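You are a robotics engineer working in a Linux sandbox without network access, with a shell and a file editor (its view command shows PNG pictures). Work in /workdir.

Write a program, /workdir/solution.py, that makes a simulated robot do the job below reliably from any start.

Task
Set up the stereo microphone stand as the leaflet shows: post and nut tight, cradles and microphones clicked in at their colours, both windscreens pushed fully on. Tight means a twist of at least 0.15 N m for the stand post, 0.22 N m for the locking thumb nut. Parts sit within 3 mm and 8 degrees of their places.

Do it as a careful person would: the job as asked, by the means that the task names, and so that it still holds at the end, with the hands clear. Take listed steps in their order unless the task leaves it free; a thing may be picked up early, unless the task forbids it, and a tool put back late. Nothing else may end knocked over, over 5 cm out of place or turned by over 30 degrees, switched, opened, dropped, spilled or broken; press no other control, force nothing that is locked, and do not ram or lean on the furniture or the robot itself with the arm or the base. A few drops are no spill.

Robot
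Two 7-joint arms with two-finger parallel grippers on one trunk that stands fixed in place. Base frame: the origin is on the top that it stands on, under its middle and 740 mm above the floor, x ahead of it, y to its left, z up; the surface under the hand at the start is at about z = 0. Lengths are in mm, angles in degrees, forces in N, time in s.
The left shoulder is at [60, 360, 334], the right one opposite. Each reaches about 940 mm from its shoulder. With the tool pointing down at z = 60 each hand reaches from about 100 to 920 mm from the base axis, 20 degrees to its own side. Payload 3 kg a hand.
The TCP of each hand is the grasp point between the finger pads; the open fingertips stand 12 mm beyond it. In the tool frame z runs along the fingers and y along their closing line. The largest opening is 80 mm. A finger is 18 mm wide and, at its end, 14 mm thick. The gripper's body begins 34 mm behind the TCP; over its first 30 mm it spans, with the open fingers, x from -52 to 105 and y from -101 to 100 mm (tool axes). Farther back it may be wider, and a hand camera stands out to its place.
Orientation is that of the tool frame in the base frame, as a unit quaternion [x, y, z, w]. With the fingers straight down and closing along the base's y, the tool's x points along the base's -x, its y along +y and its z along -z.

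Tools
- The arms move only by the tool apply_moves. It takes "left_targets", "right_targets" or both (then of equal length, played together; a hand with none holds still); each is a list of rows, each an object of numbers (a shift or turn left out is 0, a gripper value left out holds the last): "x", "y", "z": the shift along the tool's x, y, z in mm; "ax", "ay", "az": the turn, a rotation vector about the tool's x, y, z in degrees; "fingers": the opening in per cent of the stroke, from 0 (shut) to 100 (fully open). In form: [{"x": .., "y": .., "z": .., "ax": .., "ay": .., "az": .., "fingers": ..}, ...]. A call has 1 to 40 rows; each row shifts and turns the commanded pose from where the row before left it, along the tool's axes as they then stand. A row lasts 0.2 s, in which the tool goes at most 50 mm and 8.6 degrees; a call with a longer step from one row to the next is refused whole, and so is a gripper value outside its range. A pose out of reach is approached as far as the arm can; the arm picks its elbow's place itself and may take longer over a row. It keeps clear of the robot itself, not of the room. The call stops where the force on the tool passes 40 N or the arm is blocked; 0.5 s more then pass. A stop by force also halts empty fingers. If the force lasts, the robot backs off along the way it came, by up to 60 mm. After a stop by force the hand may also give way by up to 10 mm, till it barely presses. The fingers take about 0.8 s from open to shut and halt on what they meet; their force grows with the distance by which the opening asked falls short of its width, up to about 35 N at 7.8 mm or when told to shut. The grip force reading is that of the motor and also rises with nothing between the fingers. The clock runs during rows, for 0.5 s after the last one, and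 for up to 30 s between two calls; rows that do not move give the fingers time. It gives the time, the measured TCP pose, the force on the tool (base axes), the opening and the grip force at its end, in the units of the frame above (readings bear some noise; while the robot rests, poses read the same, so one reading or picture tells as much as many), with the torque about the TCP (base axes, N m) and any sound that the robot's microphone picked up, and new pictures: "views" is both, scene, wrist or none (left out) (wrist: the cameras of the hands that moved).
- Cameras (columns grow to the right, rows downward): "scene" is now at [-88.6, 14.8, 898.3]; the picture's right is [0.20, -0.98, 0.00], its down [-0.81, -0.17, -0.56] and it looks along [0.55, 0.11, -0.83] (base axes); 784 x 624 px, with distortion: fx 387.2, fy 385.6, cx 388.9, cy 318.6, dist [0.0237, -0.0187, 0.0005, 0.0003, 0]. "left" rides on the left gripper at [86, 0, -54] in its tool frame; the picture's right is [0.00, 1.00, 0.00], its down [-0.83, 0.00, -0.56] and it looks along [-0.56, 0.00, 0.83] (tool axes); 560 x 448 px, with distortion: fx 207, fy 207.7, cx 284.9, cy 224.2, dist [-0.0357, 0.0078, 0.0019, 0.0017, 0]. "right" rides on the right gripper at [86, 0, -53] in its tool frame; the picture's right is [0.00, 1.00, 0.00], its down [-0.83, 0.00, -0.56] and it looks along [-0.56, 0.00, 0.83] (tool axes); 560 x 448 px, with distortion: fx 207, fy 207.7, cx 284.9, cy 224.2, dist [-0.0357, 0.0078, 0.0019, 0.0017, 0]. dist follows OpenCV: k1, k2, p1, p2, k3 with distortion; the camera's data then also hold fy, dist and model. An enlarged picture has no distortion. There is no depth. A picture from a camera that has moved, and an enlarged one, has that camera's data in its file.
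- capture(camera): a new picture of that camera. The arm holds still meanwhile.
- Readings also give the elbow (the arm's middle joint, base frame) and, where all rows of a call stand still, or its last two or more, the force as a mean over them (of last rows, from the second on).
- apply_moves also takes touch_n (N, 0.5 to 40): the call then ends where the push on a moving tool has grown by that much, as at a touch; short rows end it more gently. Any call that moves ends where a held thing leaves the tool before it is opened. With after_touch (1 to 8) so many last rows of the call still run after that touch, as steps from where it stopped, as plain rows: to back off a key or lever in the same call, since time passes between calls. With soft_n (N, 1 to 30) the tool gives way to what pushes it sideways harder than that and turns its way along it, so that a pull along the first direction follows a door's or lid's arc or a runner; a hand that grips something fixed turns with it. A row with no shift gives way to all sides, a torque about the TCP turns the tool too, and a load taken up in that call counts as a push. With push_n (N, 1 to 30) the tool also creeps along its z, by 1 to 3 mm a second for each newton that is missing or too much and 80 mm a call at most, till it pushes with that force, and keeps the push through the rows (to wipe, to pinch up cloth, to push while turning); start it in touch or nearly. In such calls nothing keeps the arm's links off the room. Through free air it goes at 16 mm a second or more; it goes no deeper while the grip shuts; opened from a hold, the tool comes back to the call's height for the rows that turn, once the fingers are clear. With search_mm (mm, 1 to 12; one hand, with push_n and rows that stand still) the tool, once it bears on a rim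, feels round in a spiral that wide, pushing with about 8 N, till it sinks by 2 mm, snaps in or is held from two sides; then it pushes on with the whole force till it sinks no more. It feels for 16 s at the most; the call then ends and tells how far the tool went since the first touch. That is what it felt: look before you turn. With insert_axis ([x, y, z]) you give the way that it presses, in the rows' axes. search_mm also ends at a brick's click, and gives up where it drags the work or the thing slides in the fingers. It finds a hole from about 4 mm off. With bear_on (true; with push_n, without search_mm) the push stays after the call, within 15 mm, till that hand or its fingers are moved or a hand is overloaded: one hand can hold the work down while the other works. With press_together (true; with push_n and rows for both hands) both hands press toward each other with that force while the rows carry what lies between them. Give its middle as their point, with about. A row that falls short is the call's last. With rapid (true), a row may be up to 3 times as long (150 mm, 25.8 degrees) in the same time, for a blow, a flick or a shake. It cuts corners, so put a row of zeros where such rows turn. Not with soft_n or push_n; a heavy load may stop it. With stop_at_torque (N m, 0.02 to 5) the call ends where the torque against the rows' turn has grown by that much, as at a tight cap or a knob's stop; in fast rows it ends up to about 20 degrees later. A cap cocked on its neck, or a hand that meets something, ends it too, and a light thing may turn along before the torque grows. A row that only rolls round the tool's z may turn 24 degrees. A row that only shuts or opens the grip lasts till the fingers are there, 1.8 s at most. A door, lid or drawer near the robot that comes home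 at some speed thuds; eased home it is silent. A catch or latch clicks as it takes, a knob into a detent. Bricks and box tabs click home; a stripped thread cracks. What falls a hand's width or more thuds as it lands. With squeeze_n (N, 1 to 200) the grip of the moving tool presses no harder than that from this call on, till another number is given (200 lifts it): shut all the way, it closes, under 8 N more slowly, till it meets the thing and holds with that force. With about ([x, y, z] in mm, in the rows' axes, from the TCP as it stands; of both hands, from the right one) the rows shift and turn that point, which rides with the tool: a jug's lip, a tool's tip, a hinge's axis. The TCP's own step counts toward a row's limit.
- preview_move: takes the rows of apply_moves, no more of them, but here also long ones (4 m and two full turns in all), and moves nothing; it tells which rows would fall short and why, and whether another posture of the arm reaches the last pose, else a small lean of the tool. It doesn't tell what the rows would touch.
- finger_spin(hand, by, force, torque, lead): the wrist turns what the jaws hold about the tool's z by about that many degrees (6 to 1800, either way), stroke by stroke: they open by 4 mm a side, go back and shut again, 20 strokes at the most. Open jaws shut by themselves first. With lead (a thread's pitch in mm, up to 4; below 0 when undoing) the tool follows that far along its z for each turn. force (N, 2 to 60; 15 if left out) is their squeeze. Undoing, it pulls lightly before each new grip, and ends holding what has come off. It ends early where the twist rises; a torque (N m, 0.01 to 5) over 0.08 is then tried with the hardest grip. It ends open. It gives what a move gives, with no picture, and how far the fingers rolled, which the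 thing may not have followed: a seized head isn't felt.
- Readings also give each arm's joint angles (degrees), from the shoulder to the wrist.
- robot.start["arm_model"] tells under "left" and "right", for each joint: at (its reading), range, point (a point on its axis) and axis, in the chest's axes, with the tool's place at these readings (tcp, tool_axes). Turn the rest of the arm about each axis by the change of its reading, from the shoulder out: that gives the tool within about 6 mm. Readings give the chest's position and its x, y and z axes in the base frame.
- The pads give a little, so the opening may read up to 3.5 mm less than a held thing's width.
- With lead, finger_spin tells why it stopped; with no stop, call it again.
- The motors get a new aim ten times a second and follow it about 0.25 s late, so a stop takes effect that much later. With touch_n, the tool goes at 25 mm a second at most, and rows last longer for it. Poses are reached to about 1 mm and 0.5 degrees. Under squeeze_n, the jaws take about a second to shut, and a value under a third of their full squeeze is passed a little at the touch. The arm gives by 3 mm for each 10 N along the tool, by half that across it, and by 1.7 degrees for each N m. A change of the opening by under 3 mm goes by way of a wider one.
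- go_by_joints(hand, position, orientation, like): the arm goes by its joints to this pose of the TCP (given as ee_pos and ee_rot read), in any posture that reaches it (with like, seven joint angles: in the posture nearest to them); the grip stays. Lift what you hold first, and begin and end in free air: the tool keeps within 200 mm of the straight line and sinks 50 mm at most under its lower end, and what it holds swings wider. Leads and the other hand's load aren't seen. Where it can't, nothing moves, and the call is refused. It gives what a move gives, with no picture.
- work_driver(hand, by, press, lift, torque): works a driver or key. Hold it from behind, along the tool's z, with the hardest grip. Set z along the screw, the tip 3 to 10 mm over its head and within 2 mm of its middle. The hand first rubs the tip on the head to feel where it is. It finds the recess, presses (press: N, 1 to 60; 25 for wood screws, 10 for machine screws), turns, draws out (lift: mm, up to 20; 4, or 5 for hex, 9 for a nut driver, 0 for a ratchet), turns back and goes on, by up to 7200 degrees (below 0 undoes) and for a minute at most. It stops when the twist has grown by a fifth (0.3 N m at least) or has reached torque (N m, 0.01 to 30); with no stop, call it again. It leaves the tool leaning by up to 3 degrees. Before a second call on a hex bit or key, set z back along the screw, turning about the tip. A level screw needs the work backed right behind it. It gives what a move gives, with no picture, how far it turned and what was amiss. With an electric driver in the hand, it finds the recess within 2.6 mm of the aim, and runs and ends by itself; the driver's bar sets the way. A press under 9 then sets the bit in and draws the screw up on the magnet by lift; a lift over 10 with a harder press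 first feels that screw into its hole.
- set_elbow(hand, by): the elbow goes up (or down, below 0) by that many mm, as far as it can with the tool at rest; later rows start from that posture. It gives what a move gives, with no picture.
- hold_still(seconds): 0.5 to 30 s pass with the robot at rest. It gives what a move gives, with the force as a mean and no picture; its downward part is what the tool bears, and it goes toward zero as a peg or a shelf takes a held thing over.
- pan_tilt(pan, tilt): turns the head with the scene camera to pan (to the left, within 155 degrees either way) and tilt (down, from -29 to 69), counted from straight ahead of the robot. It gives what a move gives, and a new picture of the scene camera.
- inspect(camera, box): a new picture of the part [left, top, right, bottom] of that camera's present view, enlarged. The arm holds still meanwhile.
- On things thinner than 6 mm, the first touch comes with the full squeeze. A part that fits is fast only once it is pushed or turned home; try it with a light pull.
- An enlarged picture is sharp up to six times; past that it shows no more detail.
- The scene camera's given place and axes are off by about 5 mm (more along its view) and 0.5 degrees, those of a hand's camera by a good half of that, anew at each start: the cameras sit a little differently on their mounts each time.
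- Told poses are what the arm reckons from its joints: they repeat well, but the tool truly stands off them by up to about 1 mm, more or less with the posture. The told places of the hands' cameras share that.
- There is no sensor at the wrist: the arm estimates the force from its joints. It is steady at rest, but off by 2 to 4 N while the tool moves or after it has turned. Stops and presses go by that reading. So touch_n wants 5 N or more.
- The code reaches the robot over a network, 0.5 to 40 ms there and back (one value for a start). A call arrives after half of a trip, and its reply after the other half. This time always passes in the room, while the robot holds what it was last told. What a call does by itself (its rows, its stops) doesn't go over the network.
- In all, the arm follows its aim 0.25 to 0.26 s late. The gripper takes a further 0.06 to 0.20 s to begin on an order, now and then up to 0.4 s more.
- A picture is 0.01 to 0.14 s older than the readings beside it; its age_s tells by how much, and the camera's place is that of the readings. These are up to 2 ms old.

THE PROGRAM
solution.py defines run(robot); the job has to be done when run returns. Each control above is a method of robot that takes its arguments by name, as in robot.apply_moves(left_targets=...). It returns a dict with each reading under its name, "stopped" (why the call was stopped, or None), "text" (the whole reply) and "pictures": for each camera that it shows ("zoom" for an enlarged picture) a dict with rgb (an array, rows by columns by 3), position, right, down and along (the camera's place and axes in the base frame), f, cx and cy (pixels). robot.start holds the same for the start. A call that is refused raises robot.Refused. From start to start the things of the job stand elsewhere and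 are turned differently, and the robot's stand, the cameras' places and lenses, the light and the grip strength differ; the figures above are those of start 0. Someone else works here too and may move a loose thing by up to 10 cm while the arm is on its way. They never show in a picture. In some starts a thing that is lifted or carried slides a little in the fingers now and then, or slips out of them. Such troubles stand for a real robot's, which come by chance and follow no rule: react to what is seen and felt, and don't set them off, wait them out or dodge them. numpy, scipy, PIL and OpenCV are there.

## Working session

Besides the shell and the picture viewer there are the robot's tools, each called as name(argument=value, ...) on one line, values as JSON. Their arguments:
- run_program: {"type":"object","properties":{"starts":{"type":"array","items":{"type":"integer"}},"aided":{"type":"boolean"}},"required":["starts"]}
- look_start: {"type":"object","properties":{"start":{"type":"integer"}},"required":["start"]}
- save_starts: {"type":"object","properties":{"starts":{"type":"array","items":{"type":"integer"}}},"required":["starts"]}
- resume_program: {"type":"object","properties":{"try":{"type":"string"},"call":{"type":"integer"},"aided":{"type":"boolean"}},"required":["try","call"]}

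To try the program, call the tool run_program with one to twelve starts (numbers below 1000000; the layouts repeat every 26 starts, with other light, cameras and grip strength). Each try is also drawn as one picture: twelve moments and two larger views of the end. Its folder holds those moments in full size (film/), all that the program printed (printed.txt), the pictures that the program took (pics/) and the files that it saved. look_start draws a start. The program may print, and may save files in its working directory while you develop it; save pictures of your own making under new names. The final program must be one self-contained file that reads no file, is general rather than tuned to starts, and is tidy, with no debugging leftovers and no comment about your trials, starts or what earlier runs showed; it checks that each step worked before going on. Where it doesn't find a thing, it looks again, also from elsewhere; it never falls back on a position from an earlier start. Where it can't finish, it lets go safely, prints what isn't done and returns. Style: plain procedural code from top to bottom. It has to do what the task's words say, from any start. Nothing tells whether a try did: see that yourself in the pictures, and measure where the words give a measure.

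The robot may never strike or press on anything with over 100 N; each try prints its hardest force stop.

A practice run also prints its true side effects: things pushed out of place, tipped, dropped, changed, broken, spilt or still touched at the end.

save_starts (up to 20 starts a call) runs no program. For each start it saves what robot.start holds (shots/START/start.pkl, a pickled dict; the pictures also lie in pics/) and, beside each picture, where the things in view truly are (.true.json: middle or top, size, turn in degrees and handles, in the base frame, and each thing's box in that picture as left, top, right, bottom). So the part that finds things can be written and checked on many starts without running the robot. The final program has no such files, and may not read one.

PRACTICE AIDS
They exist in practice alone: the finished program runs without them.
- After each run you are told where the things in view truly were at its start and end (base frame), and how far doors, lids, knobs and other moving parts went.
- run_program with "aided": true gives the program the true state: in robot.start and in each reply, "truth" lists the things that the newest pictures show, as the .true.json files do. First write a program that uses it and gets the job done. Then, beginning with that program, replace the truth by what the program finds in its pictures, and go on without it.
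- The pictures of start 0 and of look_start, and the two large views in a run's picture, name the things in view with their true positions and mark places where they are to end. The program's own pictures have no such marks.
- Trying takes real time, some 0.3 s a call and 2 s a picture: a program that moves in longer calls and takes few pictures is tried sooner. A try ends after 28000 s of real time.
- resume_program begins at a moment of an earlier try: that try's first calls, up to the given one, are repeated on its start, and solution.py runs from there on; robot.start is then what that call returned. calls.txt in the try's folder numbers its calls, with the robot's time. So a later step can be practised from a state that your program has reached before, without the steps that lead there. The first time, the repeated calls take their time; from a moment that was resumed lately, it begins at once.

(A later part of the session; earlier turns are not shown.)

```bash
cd /workdir; ls; wc -l src/*.py dev/*.py; cat mk.sh; cat src/00_head.py src/10_geometry.py src/20_shapes.py src/25_parts.py
```

```text
bak
dev
ed.py
m0.png
m1.png
mk.sh
mont.py
pics
runs
shots
solution.py
src
start0
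tab.py
    27 src/00_head.py
    77 src/10_geometry.py
   120 src/20_shapes.py
   185 src/25_parts.py
   120 src/30_fitting.py
   132 src/40_finding.py
   102 src/50_arms.py
    46 src/55_cameras.py
   136 src/60_planning.py
   180 src/65_survey.py
   229 src/70_handling.py
   257 src/80_steps.py
    91 dev/base.py
    53 dev/cal0.py
    40 dev/cal1.py
     8 dev/col.py
    34 dev/collect.py
    72 dev/dims.py
    33 dev/dims2.py
    25 dev/exp1.py
    41 dev/fing.py
     5 dev/head.py
   101 dev/hooks.py
    22 dev/ik.py
     8 dev/leaf.py
    24 dev/off.py
    11 dev/t1.py
     2 dev/t2.py
    17 dev/tcal.py
    32 dev/tcol.py
    20 dev/tfind.py
    25 dev/tplan.py
    19 dev/twind.py
    16 dev/tyaw.py
  2310 total
#!/bin/bash
cd /workdir
if [ "$1" = final ]; then cat src/*.py > solution.py; else cat src/*.py dev/hooks.py $1 > solution.py; fi
python3 -c "import solution" && wc -l solution.py
"""Sets up the stereo microphone stand in the leaflet's order.

Lengths are in mm, angles in degrees, and a frame is a 4 x 4 matrix. Parts are found by
their colours and measured by fitting their edges to enlarged pictures.
"""
import re
from itertools import product
from types import SimpleNamespace

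import cv2
import numpy as np
from numpy.linalg import inv, norm
from scipy.spatial import ConvexHull
from scipy.spatial.transform import Rotation as Rot

UP = np.array([0.0, 0.0, 1.0])
SIDE = {'left': 1, 'right': -1}
OTHER = {'left': 'right', 'right': 'left'}
STROKE = 80.0
BOARD_TOP = 9.0
SURE = 0.55


class Setback(Exception):
    """A step did not work out and may be tried again."""


# ---------------------------------------------------------------- geometry

def frame(p=(0, 0, 0), R=None):
    T = np.eye(4)
    T[:3, 3] = p
    if R is not None:
        T[:3, :3] = R
    return T


def turn(axis, degrees):
    return frame(R=Rot.from_euler(axis, degrees, degrees=True).as_matrix())


def twist(v):
    """Frame from a shift (mm) and a rotation vector (degrees)."""
    return frame(v[:3], cv2.Rodrigues(np.radians(np.asarray(v[3:], float)))[0])


def untwist(T):
    return np.r_[T[:3, 3], Rot.from_matrix(T[:3, :3]).as_rotvec(degrees=True)]


def carry(T, P):
    return np.asarray(P, float) @ T[:3, :3].T + T[:3, 3]


def raised(T, dz):
    return frame((0, 0, dz)) @ T


def unit(v):
    v = np.asarray(v, float)
    return v / (norm(v, axis=-1, keepdims=True) + 1e-12)


def wrap(a, period=360.0):
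    return (a + period / 2) % period - period / 2


def bearing(v):
    return float(np.degrees(np.arctan2(v[1], v[0])))


def angle(a, b):
    return float(np.degrees(np.arccos(np.clip(unit(a) @ unit(b), -1, 1))))


def swing(a, b):
    """The least rotation that takes direction a to direction b."""
    return twist(np.r_[0, 0, 0, unit(np.cross(a, b)) * angle(a, b)])


def project(view, P, C=None):
    """Pixels of base frame points; C overrides the camera's frame."""
    C = view['C'] if C is None else C
    q = (np.asarray(P, float) - C[:3, 3]) @ C[:3, :3]
    depth = np.maximum(q[..., 2], 1.0)
    x, y = q[..., 0] / depth, q[..., 1] / depth
    if view['dist'] is not None:
        k1, k2, p1, p2, k3 = view['dist']
        r2 = np.minimum(x * x + y * y, 3.2)
        g = 1 + r2 * (k1 + r2 * (k2 + r2 * k3))
        x, y = (x * g + 2 * p1 * x * y + p2 * (r2 + 2 * x * x),
                y * g + 2 * p2 * x * y + p1 * (r2 + 2 * y * y))
    return np.stack([view['cx'] + view['f'] * x, view['cy'] + view['fy'] * y], -1)


def sight(view, pixels, z):
    """Where the lines of sight through these pixels meet the level z."""
    K = np.array([[view['f'], 0, view['cx']], [0, view['fy'], view['cy']], [0, 0, 1]])
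    n = cv2.undistortPoints(np.asarray(pixels, float).reshape(-1, 1, 2), K, view['dist'])[:, 0]
    d = np.c_[n, np.ones(len(n))] @ view['C'][:3, :3].T
    eye = view['C'][:3, 3]
    return eye + d * ((z - eye[2]) / np.minimum(d[:, 2:], -1e-3))


# ------------------------------------------------------------------ shapes
# A shape lists edge points with their directions, round flanks (whose outline depends on
# the view), convex solids, points spread over these solids, and coloured patches of skin.

def new_shape(**facts):
    return dict(points=np.zeros((0, 3)), along=np.zeros((0, 3)), cloud=np.zeros((0, 3)),
                flanks=[], solids=[], skin=[], **facts)


def add_edge(shape, points, along):
    shape['points'] = np.vstack([shape['points'], points])
    shape['along'] = np.vstack([shape['along'], np.broadcast_to(along, np.shape(points))])


def add_line(shape, a, b, n):
    a, b = np.array(a, float), np.array(b, float)
    add_edge(shape, a + np.linspace(0.1, 0.9, n)[:, None] * (b - a), unit(b - a))


def add_rectangle(shape, x, y, z, n):
    for s in (-1, 1):
        add_line(shape, (s * x, -y, z), (s * x, y, z), n)
        add_line(shape, (-x, s * y, z), (x, s * y, z), n)


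def circle(r, z, n):
    a = (np.arange(n) + 0.5) * 2 * np.pi / n
    return np.c_[r * np.cos(a), r * np.sin(a), np.full(n, float(z))]


def circles(n, *profile):
    return np.vstack([circle(r, z, n) for r, z in profile])


def add_circles(shape, n, *profile):
    for r, z in profile:
        add_edge(shape, circle(r, z, n), np.cross(UP, circle(1, 0, n)))


def lattice(xs, ys, zs):
    return np.stack(np.meshgrid(xs, ys, zs, indexing='ij'), -1).reshape(-1, 3).astype(float)


def spread(reach, step):
    return np.arange(-int(reach / step), int(reach / step) + 1) * step


def add_solid(shape, corners):
    hull = ConvexHull(corners)
    shape['solids'].append(np.unique(hull.equations.round(5), axis=0))
    mix = np.array([(i, j, 24 - i - j) for i in range(25) for j in range(25 - i)]) / 24
    points = np.vstack([corners, (mix @ corners[hull.simplices]).reshape(-1, 3)])
    first = np.unique((points / 4).round() @ (1, 1e3, 1e6), return_index=True)[1]
    shape['cloud'] = np.vstack([shape['cloud'], points[first]])


def add_cylinder(shape, r, z0, z1, n):
    shape['flanks'].append((r, z0, z1, n))
    add_solid(shape, circles(20, (r, z0), (r, z1)))


def add_box(shape, xs, ys, zs, spacing):
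    corners = lattice(xs, ys, zs)
    add_solid(shape, corners)
    for i, bit in product(range(8), (1, 2, 4)):
        if not i & bit:
            a, b = corners[i], corners[i | bit]
            add_line(shape, a, b, int(norm(b - a) / spacing) + 2)


def middle(shape, T):
    return carry(T, UP * (shape['cloud'][:, 2].min() + shape['cloud'][:, 2].max()) / 2)


def hidden(solids, P, eye, grow=-0.12):
    """Which points have one of the solids between them and the eye."""
    out = np.zeros(len(P), bool)
    for faces in solids:
        room = grow - faces[:, 3] - P @ faces[:, :3].T
        rate = (eye - P) @ faces[:, :3].T
        t = room / np.where(np.abs(rate) < 1e-9, 1e-9, rate)
        enter = np.where(rate < 0, t, 0).max(1)
        leave = np.where(rate >= 0, t, 1).min(1)
        out |= np.maximum(enter, 0) < np.minimum(leave, 1)
    return out


def inside(view, pixels, margin=4):
    rows, cols = view['rgb'].shape[:2]
    return ((pixels > margin) & (pixels < (cols - 1 - margin, rows - 1 - margin))).all(-1)


def visible(view, shape, T, P, C):
    """Which of the shape's points are in the picture and behind nothing that is known."""
    placed = carry(T, P)
    seen = inside(view, project(view, placed, C))
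    seen[seen] = ~hidden(shape['solids'], P[seen], carry(inv(T), C[:3, 3]))
    for screen, back in view['screens']:
        if screen is not shape:
            seen[seen] = ~hidden(screen['solids'], carry(back, placed[seen]),
                                 carry(back, C[:3, 3]), 0.3)
    return seen


def edges_seen(view, shape, T, C):
    """Edge points and directions, in the shape's frame, that the view shows."""
    eye = carry(inv(T), C[:3, 3])
    P, D = [shape['points']], [shape['along']]
    for r, z0, z1, n in shape['flanks']:
        if norm(eye[:2]) > 1.5 * r:
            for side in (-1, 1):
                a = np.arctan2(eye[1], eye[0]) + side * np.arccos(r / norm(eye[:2]))
                z = z0 + np.linspace(0.1, 0.9, n) * (z1 - z0)
                P.append(lattice(r * np.cos(a), r * np.sin(a), z))
                D.append(np.tile(UP, (n, 1)))
    P, D = np.vstack(P), np.vstack(D)
    keep = visible(view, shape, T, P, C) & (np.abs((unit(P - eye) * D).sum(1)) < 0.97)
    return P[keep], D[keep]


# --------------------------------------------------------------- the parts
# Each has its own axis along z. It looks the same after a turn by `period` about that
# axis, and `ups` are its directions that can point up when it lies loose, likeliest first.
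# A grip is a cost, the width between the fingers and the tool's frame in the part's frame.

def grips(across, z, pitches, cost=0.0, spin=0):
    return [(cost, across, frame(UP * z) @ turn('z', spin) @ turn('y', 180 + pitch))
            for pitch in pitches]


def add_telltale(shape, waist, r):
    """Mark the circle on its lower end that tells a part from itself turned over at its waist."""
    shape['over'] = frame(2 * waist * UP) @ turn('x', 180)
    shape['telltale'] = new_shape()
    add_circles(shape['telltale'], 48, (r, 0))


def foot_shape():
    s = new_shape(period=0, ups=[UP])
    add_circles(s, 48, (4, 42), (5, 30.6), (13, 30), (13, 24), (69.8, 9.8), (69.8, 2))
    add_solid(s, circles(20, (4, 42), (4, 38)))
    add_cylinder(s, 5, 30.6, 40.5, 10)
    add_cylinder(s, 13, 24, 30, 6)
    add_solid(s, circles(32, (69.8, 0), (69.8, 10), (13, 24)))
    s['skin'] = [('dark', circles(12, (62, 12.5), (35, 19)))]
    return s


def post_shape():
    s = new_shape(period=0, ups=[UP, (1, 0, 0)])
    add_circles(s, 48, (4, 114), (11.9, 89.6), (11.9, 0.3))
    add_solid(s, circles(20, (4, 114), (4, 110)))
    add_cylinder(s, 5, 90, 111.8, 16)
    add_cylinder(s, 11.95, 0, 89.6, 40)
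    s['skin'] = [('metal', circles(8, (2, 114), (8.5, 90)))]
    s['grips'] = grips(23.5, 84, [0]) + grips(23.5, 78, (-45, -30, 30, 45), 2)
    return s


def ring_shape():
    s = new_shape(period=0, ups=[UP])
    add_circles(s, 48, (16, 9), (16, 0), (5.4, 9))
    add_cylinder(s, 16, 0, 9, 6)
    s['skin'] = [('blue', circles(12, (9, 9), (13, 9)))]
    s['grips'] = grips(32, 13.2, [0]) + grips(32, 15, (-30, -15, 15, 30), 2)
    return s


def bar_shape():
    s = new_shape(period=360, ups=[UP])
    add_box(s, (-100, 100), (-14, 14), (0, 8), 3)
    add_circles(s, 32, (5.7, 8))
    for end in (-1, 1):
        add_box(s, (end * 70.15, end * 79.85), (-4.85, 4.85), (8, 20), 1.5)
        for x in (40, 56):
            add_line(s, (end * x, -14, 8), (end * x, 14, 8), 12)
    s['skin'] = [('red', lattice((45, 51), (-8, 0, 8), 8)),
                 ('white', lattice((-45, -51), (-8, 0, 8), 8))]
    s['grips'] = grips(28, 13.5, [0]) + grips(28, 13.5, [0], spin=180)
    return s


def nut_shape():
    s = new_shape(period=0, ups=[UP])
    add_circles(s, 48, (16, 16), (16, 5), (5.3, 16))
    add_cylinder(s, 16, 5, 16, 6)
    add_solid(s, circles(20, (10, 0), (10, 5)))
    add_telltale(s, 10.5, 10)
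    s['skin'] = [('metal', circles(12, (9, 16), (13, 16)))]
    s['grips'] = grips(31.5, 15, [0]) + grips(31.5, 17, (-30, -15, 15, 30), 4)
    return s


def cradle_shape(colour):
    s = new_shape(period=180, ups=[UP])
    add_box(s, (-10.9, 10.9), (-10.9, 10.9), (0, 14.2), 3)
    add_solid(s, lattice((-13.5, 13.5), (-16, 16), (14.2, 22.2)))
    add_rectangle(s, 13.5, 16, 14.2, 10)
    for side in (-1, 1):
        add_solid(s, lattice((side * 12, side * 13.5), (-16, 16), (22.2, 38)))
        add_line(s, (side * 13.5, -16, 38), (side * 13.5, 16, 38), 14)
        add_line(s, (-5, side * 16, 22.2), (5, side * 16, 22.2), 6)
        for y in (-16, 16):
            add_line(s, (side * 13.5, y, 14.2), (side * 13.5, y, 38), 10)
    s['skin'] = [(colour, np.vstack([lattice((-13.5, 13.5), (-11, 0, 11), (19, 33)),
                                     lattice((-7, 7), (-11, 0, 11), (14.2, 22.3)),
                                     lattice((-8, 0, 8), (-16, 16), 18)]))]
    s['grips'] = grips(27, 28, spread(45, 15), spin=90) + grips(32, 23, [0], 4)
    return s


def microphone_shape(colour):
    s = new_shape(period=0, ups=[(1, 0, 0)])
    add_circles(s, 40, *[(10, z) for z in (-60, -52, -30, 45.5, 64)])
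    add_cylinder(s, 10, -60, 64, 60)
    s['skin'] = [(colour, circles(12, (10, -46), (10, -36))),
                 ('dark', circles(12, (10, 51), (10, 58)))]
    s['grips'] = [(cost, across, G @ frame((0, 0, -3)))
                  for z in (-52, -47, -40, -34, -29, -14, 0, 14, 29, 34, 40, 47, 52)
                  for cost, across, G in grips(20, z, (-105, -90, -75, 75, 90, 105), abs(z) / 8)]
    return s


def windscreen_shape():
    s = new_shape(period=0, ups=[(1, 0, 0)])
    add_circles(s, 48, (17.9, 0), (12.3, 0), (16.9, 43.8))
    add_cylinder(s, 17.9, 0, 38, 24)
    add_solid(s, circles(20, (18, 38), (16.9, 43.8), (8, 48)))
    add_telltale(s, 22, 12.3)
    s['skin'] = [('dark', circles(12, (18, 6), (18, 21), (18, 36)))]
    s['grips'] = [(cost, across, G @ frame((0, 0, -5)))
                  for cost, across, G in grips(36, 26, (45, 75, 90))]
    return s


def caddy_shape():
    s = new_shape(period=360, ups=[UP])
    add_rectangle(s, 129.5, 99.5, 5, 60)
    for x, y in product((25, 85), (-4, -64)):
        add_box(s, (x - 5, x + 5), (y - 13.5, y + 13.5), (5, 12), 5)
        for wall in (y - 12.5, y + 12.5):
            add_solid(s, lattice((x - 5, x + 5), (wall - 1.5, wall + 1.5), (12, 19)))
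    add_solid(s, circles(12, (5, 5), (5, 17)) + (-90, 60, 0))
    s['skin'] = [('wood', lattice((-122, 122), (-92, -30, 30, 92), 5))]
    return s


SHAPES = {'foot': foot_shape(), 'post': post_shape(), 'ring': ring_shape(), 'bar': bar_shape(),
          'nut': nut_shape(), 'red cradle': cradle_shape('red'),
          'white cradle': cradle_shape('white'), 'red microphone': microphone_shape('red'),
          'white microphone': microphone_shape('white'), 'first windscreen': windscreen_shape(),
          'second windscreen': windscreen_shape(), 'caddy': caddy_shape()}

# For each part: what it sits on, its frame there, and how far it slides on to get there.
IN_CRADLE = frame((0, 0, 32.5), [[0, -1, 0], [0, 0, -1], [1, 0, 0]])
SEATS = {'post': ('foot', frame(UP * 30), 12), 'ring': ('post', frame(UP * 90), 24),
         'bar': ('post', frame(UP * 99), 15), 'nut': ('post', frame(UP * 107), 7),
         'red cradle': ('bar', frame((75, 0, 9)), 11),
         'white cradle': ('bar', frame((-75, 0, 9)), 11),
         'red microphone': ('red cradle', IN_CRADLE, 13),
         'white microphone': ('white cradle', IN_CRADLE, 13),
         'first windscreen': ('red microphone', frame(UP * 32), 32),
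         'second windscreen': ('white microphone', frame(UP * 32), 32)}

# For each thread: the twist that counts as tight (N m), and its length. The pitch is common.
THREADS = {'post': (0.15, 4.8), 'nut': (0.22, 6.2)}
PITCH = 1.5


def fingers_shape(opening):
    """The fingers' edges in the tool's frame."""
    s = new_shape()
    for side in (-1, 1):
        for a, b, n in (((-8.8, 0.5, -5.6), (-8.8, 7.5, -5.6), 10),
                        ((8.8, 0.5, -5.6), (8.8, 7.5, -5.6), 10),
                        ((-8.8, 8.49, -5.6), (8.8, 8.49, -5.6), 16),
                        ((8.8, 9.45, -6), (8.8, 9.45, 8), 16),
                        ((8.8, 14.31, -6), (8.8, 14.31, 8), 16),
                        ((-8.8, -0.08, -5.6), (-4.5, -0.08, -5.6), 6),
                        ((-9, 11.33, -10), (-10.2, 17.87, -20), 14),
                        ((9, 10.56, -10), (10.2, 15.94, -20), 14),
                        ((9, 18.31, -10), (10.2, 23.41, -20), 14)):
            add_line(s, *(np.array([a, b]) + (0, opening / 2, 0)) * (1, side, 1), n)
    return s


def finger_boxes(opening):
    """The room that the fingers need as they come in, as pairs of corners in the tool's frame."""
    boxes = np.array([((-9, 0, -37), (9, 14.5, 12)), ((-9.5, 8, -37), (9.5, 20, -8)),
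                      ((-10, 9, -37), (10, 22.5, -13)),
                      ((-11, 10, -37), (11, 27.5, -18))]) + (0, opening / 2, 0)
    return np.sort(np.vstack([boxes, boxes * (1, -1, 1)]), axis=1)


# The same for the gripper's body, its back, its camera and the wrist.
HAND_BOXES = np.array([((-22, -102, -200), (22, 102, -34)), ((-32, -102, -200), (32, 102, -60)),
                       ((-53, -20, -150), (0, 20, -48)), ((0, -25, -150), (108, 25, -50)),
                       ((-48, -48, -280), (48, 48, -105))], float)


def shape_of(boxes):
    return dict(solids=[np.c_[np.vstack([-np.eye(3), np.eye(3)]), np.r_[low, -high]]
                        for low, high in boxes])
```

```bash
cd /workdir; cat src/30_fitting.py src/40_finding.py
```

```text
# ------------------------------------------------- fitting shapes to pictures

def sample(image, pixels):
    u = pixels.reshape(pixels.shape[0], -1, 2).astype(np.float32)
    out = cv2.remap(image, u, None, cv2.INTER_LINEAR, borderMode=cv2.BORDER_REPLICATE)
    return out.reshape(pixels.shape[:-1] + (-1,))


def smoothed(view, sigma):
    """The picture blurred, with dark tones stretched."""
    key = ('smooth', sigma)
    if key not in view:
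        view[key] = cv2.GaussianBlur(np.sqrt(view['rgb'].astype(np.float32) + 4), (0, 0), sigma)
    return view[key]


def edge_field(view, sigma):
    """Each pixel's edge direction, as a doubled angle of length 0 to 1."""
    key = ('field', sigma)
    if key not in view:
        image = smoothed(view, sigma)
        gx = cv2.Sobel(image, cv2.CV_32F, 1, 0, scale=sigma / 8)
        gy = cv2.Sobel(image, cv2.CV_32F, 0, 1, scale=sigma / 8)
        xx, yy, xy = (gx * gx).sum(2), (gy * gy).sum(2), (gx * gy).sum(2)
        size = xx + yy + 1e-9
        strength = np.sqrt(size) / (np.sqrt(size) + 0.5)
        view[key] = np.dstack([xx - yy, 2 * xy]) * (strength / size)[..., None]
    return view[key]


def pixels_per_mm(view, point):
    return view['f'] / max((point - view['C'][:3, 3]) @ view['C'][:3, 2], 20.0)


def edge_scores(view, shape, T, shifts, step, most=140):
    """How well the picture's edges suit the shape at T, for each shift of it."""
    P, D = edges_seen(view, shape, T, view['C'])
    if len(P) < 12:
        return np.zeros(len(shifts))
    pick = np.linspace(0, len(P) - 1, min(len(P), most)).astype(int)
    P, D = carry(T, P[pick]), D[pick] @ T[:3, :3].T
    t = unit(project(view, P + 0.1 * D) - project(view, P))
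    want = np.c_[t[:, 1] ** 2 - t[:, 0] ** 2, -2 * t[:, 0] * t[:, 1]]
    sigma = max(0.5 * step * pixels_per_mm(view, P.mean(0)), 1.0)
    field = edge_field(view, float(1.4 ** round(np.log(sigma) / np.log(1.4))))
    scores = []
    for i in range(0, len(shifts), 2000):
        pixels = project(view, P + shifts[i:i + 2000, None])
        scores.append(((sample(field, pixels) * want).sum(2) * inside(view, pixels, 0)).mean(1))
    return np.concatenate(scores)


def find_edges(view, shape, T, C, reach):
    """Look across each edge of the shape, within reach mm, for the picture's edge."""
    P, D = edges_seen(view, shape, T, C)
    if len(P) < 6:
        return None
    u = project(view, carry(T, P), C)
    t = unit(project(view, carry(T, P + 0.1 * D), C) - u)
    n = t[:, ::-1] * (1, -1)
    scale = pixels_per_mm(view, carry(T, P).mean(0))
    half = int(np.ceil(2 * max(reach * scale, 2.0)))
    d = np.arange(-half - 2, half + 3) / 2
    across = u[:, None] + d[:, None] * n[:, None]
    image = smoothed(view, 0.9)
    tone = sum(sample(image, across + k * t[:, None]) for k in (-1.5, 0, 1.5)) / 3
    slope = norm(tone[:, 2:] - tone[:, :-2], axis=2)
    mid, d = slope[:, 1:-1], d[2:-2]
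    peak = (mid >= slope[:, :-2]) & (mid >= slope[:, 2:])
    k = (peak * mid / (mid + 0.6) * np.exp(-0.7 * (2 * d / half) ** 2)).argmax(1)
    i = np.arange(len(P))
    a, b, c = slope[i, k], slope[i, k + 1], slope[i, k + 2]
    off = d[k] + np.clip(0.25 * (c - a) / np.maximum(2 * b - a - c, 1e-6), -0.5, 0.5)
    weight = peak[i, k] * b ** 2 / (b ** 2 + 0.15 ** 2)
    return dict(P=P, at=u + off[:, None] * n, n=n, weight=weight, scale=scale)


def adjust(scene, give, reaches):
    """Robust least squares on edges.

    scene(x) lists (view, shape, shape frame, camera frame) for the unknowns x, and
    give is their expected size. Returns x and each entry's share of edges met."""
    give = np.asarray(give, float)
    free = np.flatnonzero(give)
    x = np.zeros(len(give))

    def misses(x, marks):
        return [((project(view, carry(T, m['P']), C) - m['at']) * m['n']).sum(1) / m['scale']
                if m else np.zeros(0) for (view, _, T, C), m in zip(scene(x), marks)]

    for reach in reaches:
        marks = [find_edges(*entry, reach) for entry in scene(x)]
        if not any(marks):
            return x, np.zeros(len(marks))
        weight = np.concatenate([m['weight'] for m in marks if m])
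        pixel = np.concatenate([np.full(len(m['P']), 1 / m['scale']) for m in marks if m])
        miss = np.concatenate(misses(x, marks))
        J = np.stack([(np.concatenate(misses(x + 0.01 * e, marks)) - miss) / 0.01
                      for e in np.eye(len(x))[free]], 1)
        step = np.zeros(len(free))
        for width in (0.8, 0.5, 0.3, 0.3):
            tolerance = np.maximum(width * reach, 0.6 * pixel)
            w = weight / (1 + ((miss + J @ step) / tolerance) ** 2) ** 2 / (0.15 + pixel) ** 2
            step = np.linalg.solve(J.T @ (J * w[:, None]) + np.diag(give[free] ** -2.0),
                                   -J.T @ (w * miss) - x[free] / give[free] ** 2)
        x[free] += step
    met = [(m['weight'] * (np.abs(e) < 0.15 + 0.8 / m['scale'])).mean() if m else 0.0
           for m, e in zip(marks, misses(x, marks))]
    return x, np.array(met)


def refit(views, shape, T, give, reaches, axes=None):
    """Fit T to the views, letting it shift and turn by about `give` in the frame `axes`."""
    axes = frame(middle(shape, T)) if axes is None else axes
    local = inv(axes) @ T
    x, met = adjust(lambda x: [(v, shape, axes @ twist(x) @ local, v['C']) for v in views],
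                    give, reaches)
    return axes @ twist(x) @ local, met.min()


# ------------------------------------------------- finding parts in pictures

def board_tone(view, spots):
    """The green of the board as this camera shows it, from spots that mostly lie on it."""
    pixels = project(view, spots)
    tones = sample(smoothed(view, 1.4), pixels[inside(view, pixels)][None])[0] ** 2
    greenness = tones[:, 1] / tones[:, 0]
    return np.median(tones[greenness >= np.percentile(greenness, 65)], axis=0)


def colour_map(view, colour):
    """How much each pixel has this colour, from 0 to 1."""
    if colour not in view:
        tone = smoothed(view, 1.4) ** 2 / view['board tone'] * np.float32([0.86, 1, 0.93])
        r, g, b = np.moveaxis(np.log(tone), 2, 0)
        not_green = 3 * (r - g + 0.105)
        margins = {'red': [r - g - 0.42, r - b - 0.42],
                   'blue': [b - r - 0.5],
                   'white': [g + 0.2, not_green, 0.25 - np.abs(r - b)],
                   'dark': [-0.12 - g, not_green, 0.3 - np.abs(r - b)],
                   'metal': [not_green, 0.5 - np.abs(r - b)],
                   'wood': [r - b - 0.3, 0.42 - (r - g)],
                   'green': [-not_green, g - b + 0.1, g + 0.7]}[colour]
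        view[colour] = np.clip(0.5 + np.min(margins, axis=0) / 0.2, 0, 1)
    return view[colour]


def colour_scores(view, shape, T, shifts):
    """How well the picture's colours suit the shape at T, for each shift of it."""
    if view['board tone'] is None:
        return np.ones(len(shifts))
    scores = []
    for colour, P in shape['skin']:
        P = P[visible(view, shape, T, P, view['C'])]
        if len(P):
            pixels = project(view, carry(T, P) + shifts[:, None])
            scores.append(sample(colour_map(view, colour), pixels).mean((1, 2)))
    return np.min(scores, axis=0) if scores else np.zeros(len(shifts))


def match(view, shape, frames, shifts, step):
    """The score and the frame that suit the picture best, of these frames and shifts."""
    best = (0.0, frames[0])
    for T in frames:
        colours = colour_scores(view, shape, T, shifts)
        keep = colours > 0.25
        if keep.any():
            scores = np.sqrt(colours[keep]) * edge_scores(view, shape, T, shifts[keep], step)
            if scores.max() > best[0]:
                best = (scores.max(), frame(shifts[keep][scores.argmax()]) @ T)
    return best


def yaw_step(shape):
    return np.degrees(5 / np.ptp(shape['cloud'], axis=0).max())


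def spun(shape, T, pivot, reach):
    """T turned about the vertical in steps, as far as that changes its looks."""
    if abs(T[2, 2]) > 0.99:
        reach = min(reach, shape['period'] / 2)
    return [frame(pivot) @ turn('z', yaw) @ frame(-pivot) @ T
            for yaw in spread(reach, max(yaw_step(shape), 3.0))]


def share_in_view(view, shape, T):
    return inside(view, project(view, carry(T, shape['points']))).mean()


def telltale_score(views, shape, T):
    """How plainly the shape's telltale is there (up to 0.5) or is missing (down to -0.5)."""
    views = [view for view in views if angle(view['C'][:3, 3] - T[:3, 3], T[:3, 2]) > 105]
    if not views:
        return 0.0
    return refit(views, shape['telltale'], T, (1, 1, 1, 0, 0, 0), (1.5, 1, 0.7), T)[1] - 0.5


def polish(views, shape, T):
    """Fit a loose part closely; gives how sure the fit is, from 0 to 1, and the frame."""
    afar = norm(views[0]['C'][:3, 3] - T[:3, 3]) > 600
    give = (5, 5, 0.2, 0.3, 0.3, 5) if afar else (5, 5, 4, 3, 3, 5)
    T, met = refit(views, shape, T, give, (3, 2, 1.5, 1, 0.7))
    if 'over' in shape:
        over, over_met = refit(views, shape, T @ shape['over'], give, (3, 2, 1.5, 1, 0.7))
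        if telltale_score(views, shape, over) > telltale_score(views, shape, T):
            T, met = over, over_met
    colours = max(colour_scores(view, shape, T, np.zeros((1, 3)))[0] for view in views)
    return met * min(1.0, 2 * colours), T


def find_near(view, shape, T, reach):
    """Find a loose part that lies within some mm of T."""
    shifts = lattice(spread(reach, 2), spread(reach, 2), 0)
    _, T = match(view, shape, spun(shape, T, middle(shape, T), reach), shifts, 2)
    return polish([view], shape, T)


def find_anywhere(view, shape, up, spots):
    """The likeliest finds of a part that lies on one of the spots with this direction up."""
    colour, patch = shape['skin'][0]
    rest = swing(up, UP) @ frame(-patch.mean(0))
    spots = spots - UP * carry(rest, shape['cloud'])[:, 2].min()
    pixels = project(view, spots)
    spots, pixels = spots[inside(view, pixels)], pixels[inside(view, pixels)].astype(int)
    near = cv2.dilate(colour_map(view, colour), np.ones((15, 15), np.uint8))
    spots = spots[near[pixels[:, 1], pixels[:, 0]] > 0.6]
    tiles = (spots[:, :2] // 90) @ (1, 1000)
    finds = []
    for tile in np.unique(tiles):
        group = spots[tiles == tile]
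        centre = group.mean(0)
        frames = spun(shape, frame(centre) @ rest, centre, 180)
        finds.append(match(view, shape, frames, group - centre, 3))
    finds.sort(key=lambda find: -find[0])
    frames = [T for score, T in finds if score > 0.1 and share_in_view(view, shape, T) > 0.8]
    return [polish([view], shape, T) for T in frames[:4]]


def find_slab(view, colour, area, reach):
    """The middle of the largest rectangle of this colour about a frame, with x along its length."""
    xs, ys = spread(reach[0], 4), spread(reach[1], 4)
    spots = carry(area, lattice(xs, ys, 0)).reshape(len(xs), len(ys), 3)
    mask = sample(colour_map(view, colour), project(view, spots))[..., 0] > 0.5
    mask = cv2.morphologyEx(mask.astype(np.uint8), cv2.MORPH_OPEN, np.ones((3, 3), np.uint8))
    count, labels, stats, _ = cv2.connectedComponentsWithStats(mask)
    if count < 2:
        raise Setback(f'no {colour} surface is in view')
    spots = spots[labels == 1 + stats[1:, cv2.CC_STAT_AREA].argmax()]
    centre, size, yaw = cv2.minAreaRect(spots[:, :2].astype(np.float32))
    return frame(np.r_[centre, area[2, 3]]) @ turn('z', yaw if size[0] > size[1] else yaw + 90)
```

```bash
cd /workdir; cat src/50_arms.py src/55_cameras.py src/60_planning.py
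```

```text
# ------------------------------------------------------------ moving the arms

def call(job, control, **arguments):
    """Use one of the robot's controls, and keep its readings and the clips' sounds."""
    try:
        reply = getattr(job.robot, control)(**arguments)
    except job.robot.Refused as refusal:
        raise Setback(f'{control} was refused: {refusal}')
    job.readings.update({k: v for k, v in reply.items() if k.startswith(tuple(SIDE))})
    for line in re.findall(r'heard:.*', reply['text']):
        job.sounds += re.findall(r'snap|click|pop', line)
    return reply


def tool(job, hand):
    return frame(job.readings[hand + '_ee_pos'] + job.offset[hand],
                 Rot.from_quat(job.readings[hand + '_ee_rot']).as_matrix())


def width(job, hand):
    return job.readings[hand + '_gripper_width']


def downward(point, yaw):
    """A tool frame with the fingers straight down."""
    return frame(point) @ turn('z', yaw) @ turn('y', 180)


def yaw_of(T):
    return bearing(-(swing(T[:3, 2], -UP) @ T)[:3, 0])


def from_shoulder(job, hand, point):
    return np.asarray(point)[:2] - job.robot.start['arm_model'][hand]['point'][0][:2]


def heading(job, hand, point):
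    return bearing(from_shoulder(job, hand, point))


def wrist_angle(job, hand, T):
    """About what the last joint reads at this tool frame; its range's middle is -45."""
    return wrap(SIDE[hand] * (yaw_of(T) - heading(job, hand, T[:3, 3])) + 45) - 45


def way(A, B, pace, swivel=0.0):
    """Frames, a row apart, that lead straight from A to B, swivelling about the vertical."""
    rest = untwist(inv(turn('z', swivel) @ A) @ B)[3:]
    shift = B[:3, 3] - A[:3, 3]
    n = int(max(norm(shift) / pace, (abs(swivel) + norm(rest)) / min(8.3, pace))) + 1
    return [frame(A[:3, 3] + t * shift,
                  (turn('z', t * swivel) @ A @ twist(np.r_[0, 0, 0, t * rest]))[:3, :3])
            for t in np.arange(1, n + 1) / n]


def play(job, hand, frames, opening=None, rest=0, **options):
    """Lead the commanded pose through these frames, then rest for some rows."""
    steps = [untwist(inv(A) @ B) for A, B in zip([job.aim[hand]] + frames, frames)]
    rows = [dict(zip(('x', 'y', 'z', 'ax', 'ay', 'az'), step.tolist())) for step in steps]
    rows += [{} for _ in range(rest)]
    if opening is not None:
        rows[0]['fingers'] = float(np.clip(100 * opening / STROKE, 0, 100))
    for i in range(0, len(rows), 40):
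        reply = call(job, 'apply_moves', **{hand + '_targets': rows[i:i + 40]}, **options)
        if reply['stopped']:
            job.aim[hand] = tool(job, hand)
            raise Setback(f'the {hand} arm stopped: {reply["stopped"]}')
    if frames:
        job.aim[hand] = frames[-1]


def glide(job, hand, T, pace=45.0, swivel=0.0, **options):
    """Go straight to T through free air, and learn what the arm falls short by."""
    play(job, hand, way(job.aim[hand], T, pace, swivel), **options)
    miss = untwist(inv(T) @ tool(job, hand))
    job.aim[hand] = T @ twist(miss * (0.4 if norm(miss) < 1.5 else 1.0))
    if norm(miss) > 8:
        raise Setback(f'the {hand} arm does not reach {T[:3, 3].round()}')


def settle(job, hand, T):
    """Go to T as exactly as the arm can."""
    for _ in range(5):
        glide(job, hand, T, pace=6.0, rest=1)
        if norm(tool(job, hand)[:3, 3] - T[:3, 3]) < 0.45:
            return


def set_fingers(job, hand, opening):
    play(job, hand, [], opening=opening, rest=3)
    if norm(tool(job, hand)[:3, 3] - job.aim[hand][:3, 3]) > 1.2:
        job.aim[hand] = tool(job, hand)


def swivel_to(job, hand, T):
    """The turn about the vertical to T that keeps the last joint within its range."""
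    A = job.aim[hand]
    roll = wrist_angle(job, hand, T) - job.readings[hand + '_joint angles'][6]
    rough = SIDE[hand] * roll + heading(job, hand, T[:3, 3]) - heading(job, hand, A[:3, 3])
    return rough + wrap(yaw_of(T) - yaw_of(A) - rough)


# ------------------------------------------------------------ taking pictures

def told_view(picture):
    axes = np.array([picture['right'], picture['down'], picture['along']]).T
    return dict(C=frame(picture['position'], Rot.from_matrix(axes).as_matrix()),
                f=picture['f'], fy=picture.get('fy', picture['f']), cx=picture['cx'],
                cy=picture['cy'], dist=picture.get('dist'), rgb=picture['rgb'], screens=[])


def screens(job, camera):
    """What may hide an edge from this camera: the stand, the hands and what they hold."""
    things = [(SHAPES[name], job.place[name]) for name in job.stand]
    for hand in SIDE:
        T = tool(job, hand)
        things.append((shape_of(finger_boxes(width(job, hand))), T))
        if hand != camera:
            things.append((shape_of(HAND_BOXES), T))
        if hand in job.held:
            name, grip = job.held[hand]
            things.append((SHAPES[name], T @ inv(grip)))
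    return [(shape, inv(T)) for shape, T in things]


def zoom(job, camera, points, margin, colours=True):
    """An enlarged picture of these points, with a margin in mm around them."""
    lens = dict(job.lens[camera])
    told = tool(job, camera) @ job.mount[camera] if camera in SIDE else lens['C']
    lens['C'] = told @ job.fix[camera]
    size = np.array(lens['rgb'].shape[1::-1])
    pixels = project(lens, points)
    pad = margin * pixels_per_mm(lens, points.mean(0))
    low, high = np.clip([pixels.min(0) - pad, pixels.max(0) + pad], 0, size)
    half = size * max(((high - low) / size).max(), 1 / 6) / 2
    centre = np.clip((low + high) / 2, half, size - half)
    box = [int(v) for v in np.r_[centre - half, centre + half]]
    view = told_view(call(job, 'inspect', camera=camera, box=box)['pictures']['zoom'])
    view['C'] = frame(job.offset[camera]) @ view['C'] @ job.fix[camera]
    view['board tone'] = job.tone[camera] if colours else None
    view['screens'] = screens(job, camera)
    return view


def outline(job, name):
    return carry(job.place[name], SHAPES[name]['cloud'])


# --------------------------------------------------- planning grips and ways

def ground(job, P):
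    """The height of the table, the board, the caddy or the bar's rest under these points."""
    z = np.zeros(len(P))
    for T, half, top in ((job.board, (170, 405), 0), (job.place.get('caddy'), (132, 102), 5),
                         (job.bar_rest, (60, 29), 12)):
        if T is not None:
            z[(np.abs(carry(inv(T), P)[:, :2]) < half).all(1)] = BOARD_TOP + top
    return z


def obstacles(job, without=None):
    """Points on all things, and on the leaflet that leans back from the board's near edge."""
    leaflet = job.board @ frame((-182, 0, 0)) @ turn('y', -30)
    return np.vstack([carry(leaflet, lattice(0, spread(300, 12), np.arange(0, 310, 12)))]
                     + [outline(job, name) for name in job.place if name != without])


def gap(boxes, T, cloud):
    """The least distance, up to 30 mm, from boxes in the frame T to the points."""
    P = carry(inv(T), cloud)
    P = P[((P > boxes[:, 0].min(0) - 30) & (P < boxes[:, 1].max(0) + 30)).all(1), None]
    outside = np.maximum(np.maximum(boxes[:, 0] - P, P - boxes[:, 1]), 0)
    return norm(outside, axis=2).min(initial=30.0)


def strain(job, hand, T):
    """How awkward a tool frame is for the arm; infinite beyond its range."""
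    lean = angle(T[:3, 2], -UP)
    roll = wrist_angle(job, hand, T)
    reach = norm(from_shoulder(job, hand, carry(T, (0, 0, -207))))
    if lean > 65 or abs(roll + 45) > 148 - lean / 2 or not 180 < reach < 795:
        return np.inf
    return lean / 12 + abs(roll) / 200 + ((roll + 45) / 125) ** 6


def easiest(job, hand, name, T, grip, openings, cloud):
    """The cost and the tool frame of the best way to hold a part at T by this grip."""
    fingers = np.vstack([finger_boxes(opening) for opening in openings])
    corners = np.vstack([lattice(*box.T) for box in np.vstack([fingers, HAND_BOXES + 3 * UP])])
    spins = range(0, 360, SHAPES[name]['period'] or 15)
    options = [(strain(job, hand, X), X) for X in (T @ turn('z', a) @ grip for a in spins)]
    best = (np.inf, None)
    for cost, X in sorted(options, key=lambda option: option[0]):
        if cost >= best[0]:
            break
        P = carry(X, corners)
        lift = max(0.0, (ground(job, P) + 1.2 - P[:, 2]).max())
        X = raised(X, lift)
        room = np.array([gap(fingers, X, cloud), gap(HAND_BOXES, X, cloud)])
        if lift < 5.5 and room.min() > 0.3:
            cost += lift + ((10, 30) / np.minimum(room, (10, 30))).sum() - 2
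            cost += sum(4 for F in job.bad_grips if norm(untwist(inv(F) @ X)) < 10)
            best = min(best, (cost, X), key=lambda option: option[0])
    return best


def plan_grip(job, hand, name, goal):
    """The cost, tool frame, opening and width of the best grip, if it can be one for the goal."""
    cloud = obstacles(job, name)
    best = (np.inf, None, None, None)
    for base, across, grip in sorted(SHAPES[name]['grips'], key=lambda grip: grip[0]):
        if base >= best[0] or gap(HAND_BOXES, grip, SHAPES[name]['cloud']) < 2:
            continue
        base += min(60, easiest(job, hand, name, goal, grip, (across, across + 10), cloud)[0] / 3)
        for slack, extra in ((20, 0.0), (14, 0.5), (9, 1.5), (5, 4.0)):
            if base + extra < best[0]:
                openings = (across, across + slack)
                cost, T = easiest(job, hand, name, job.place[name], grip, openings, cloud)
                if base + extra + cost < best[0]:
                    best = (base + extra + cost, T, across + slack, across)
    return best


def bulk(job, hand):
    """Boxes around the hand and what it holds."""
    boxes = [HAND_BOXES, [((-11, -68, -37), (11, 68, 12))]]
    if hand in job.held:
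        name, grip = job.held[hand]
        P = carry(inv(grip), SHAPES[name]['cloud'])
        boxes.append([(P.min(0), P.max(0))])
    return np.vstack(boxes)


def headroom(job, hand, frames, room=15):
    """How far these tool frames have to be raised to be clear of everything."""
    boxes, cloud = bulk(job, hand), obstacles(job)
    for lift in range(0, 300, 15):
        if all(gap(boxes, raised(T, lift), cloud) > room for T in frames):
            return lift
    raise Setback(f'the {hand} hand has no clear way')


def travel(job, hand, T, opening=None, rest=0):
    """Go to T: up as far as needed, across and down."""
    swivel = swivel_to(job, hand, T)
    A, B = job.aim[hand], T
    if headroom(job, hand, way(A, B, 25, swivel)):
        level = max(A[2, 3], B[2, 3])
        A, B = raised(A, level - A[2, 3]), raised(B, level - B[2, 3])
        lift = headroom(job, hand, way(A, B, 25, swivel))
        A, B = raised(A, lift), raised(B, lift)
    if A[2, 3] > job.aim[hand][2, 3] + 1:
        glide(job, hand, A)
    if B[2, 3] > T[2, 3] + 1:
        glide(job, hand, B, swivel=swivel, opening=opening)
        glide(job, hand, T, pace=35, rest=rest)
    else:
        glide(job, hand, T, swivel=swivel, opening=opening, rest=rest)


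def aside(job, hand):
    """The hand's resting place, out of the head camera's view of the board."""
    point = (450, 440 * SIDE[hand], 330)
    return downward(point, heading(job, hand, point))


def park(job, hand):
    """Take the hand aside, and bring its elbow upright if that has wandered."""
    T = aside(job, hand)
    if norm(untwist(inv(T) @ job.aim[hand])) > 10:
        travel(job, hand, T)
    if abs(job.readings[hand + '_joint angles'][2]) > 12:
        call(job, 'go_by_joints', hand=hand, position=job.readings[hand + '_ee_pos'],
             orientation=job.readings[hand + '_ee_rot'], like=[-10, -25, 0, 145, 0, 60, 0])
        job.aim[hand] = tool(job, hand)


def overlook(job, hand, point):
    """Bring the hand's camera above a point."""
    T = downward(point + 160 * UP, heading(job, hand, point)) @ frame((-25, 0, 0))
    T = T @ frame((max(0.0, norm(from_shoulder(job, hand, T[:3, 3])) - 720), 0, 0))
    travel(job, hand, raised(T, headroom(job, hand, [T], 20)), opening=STROKE, rest=2)
```

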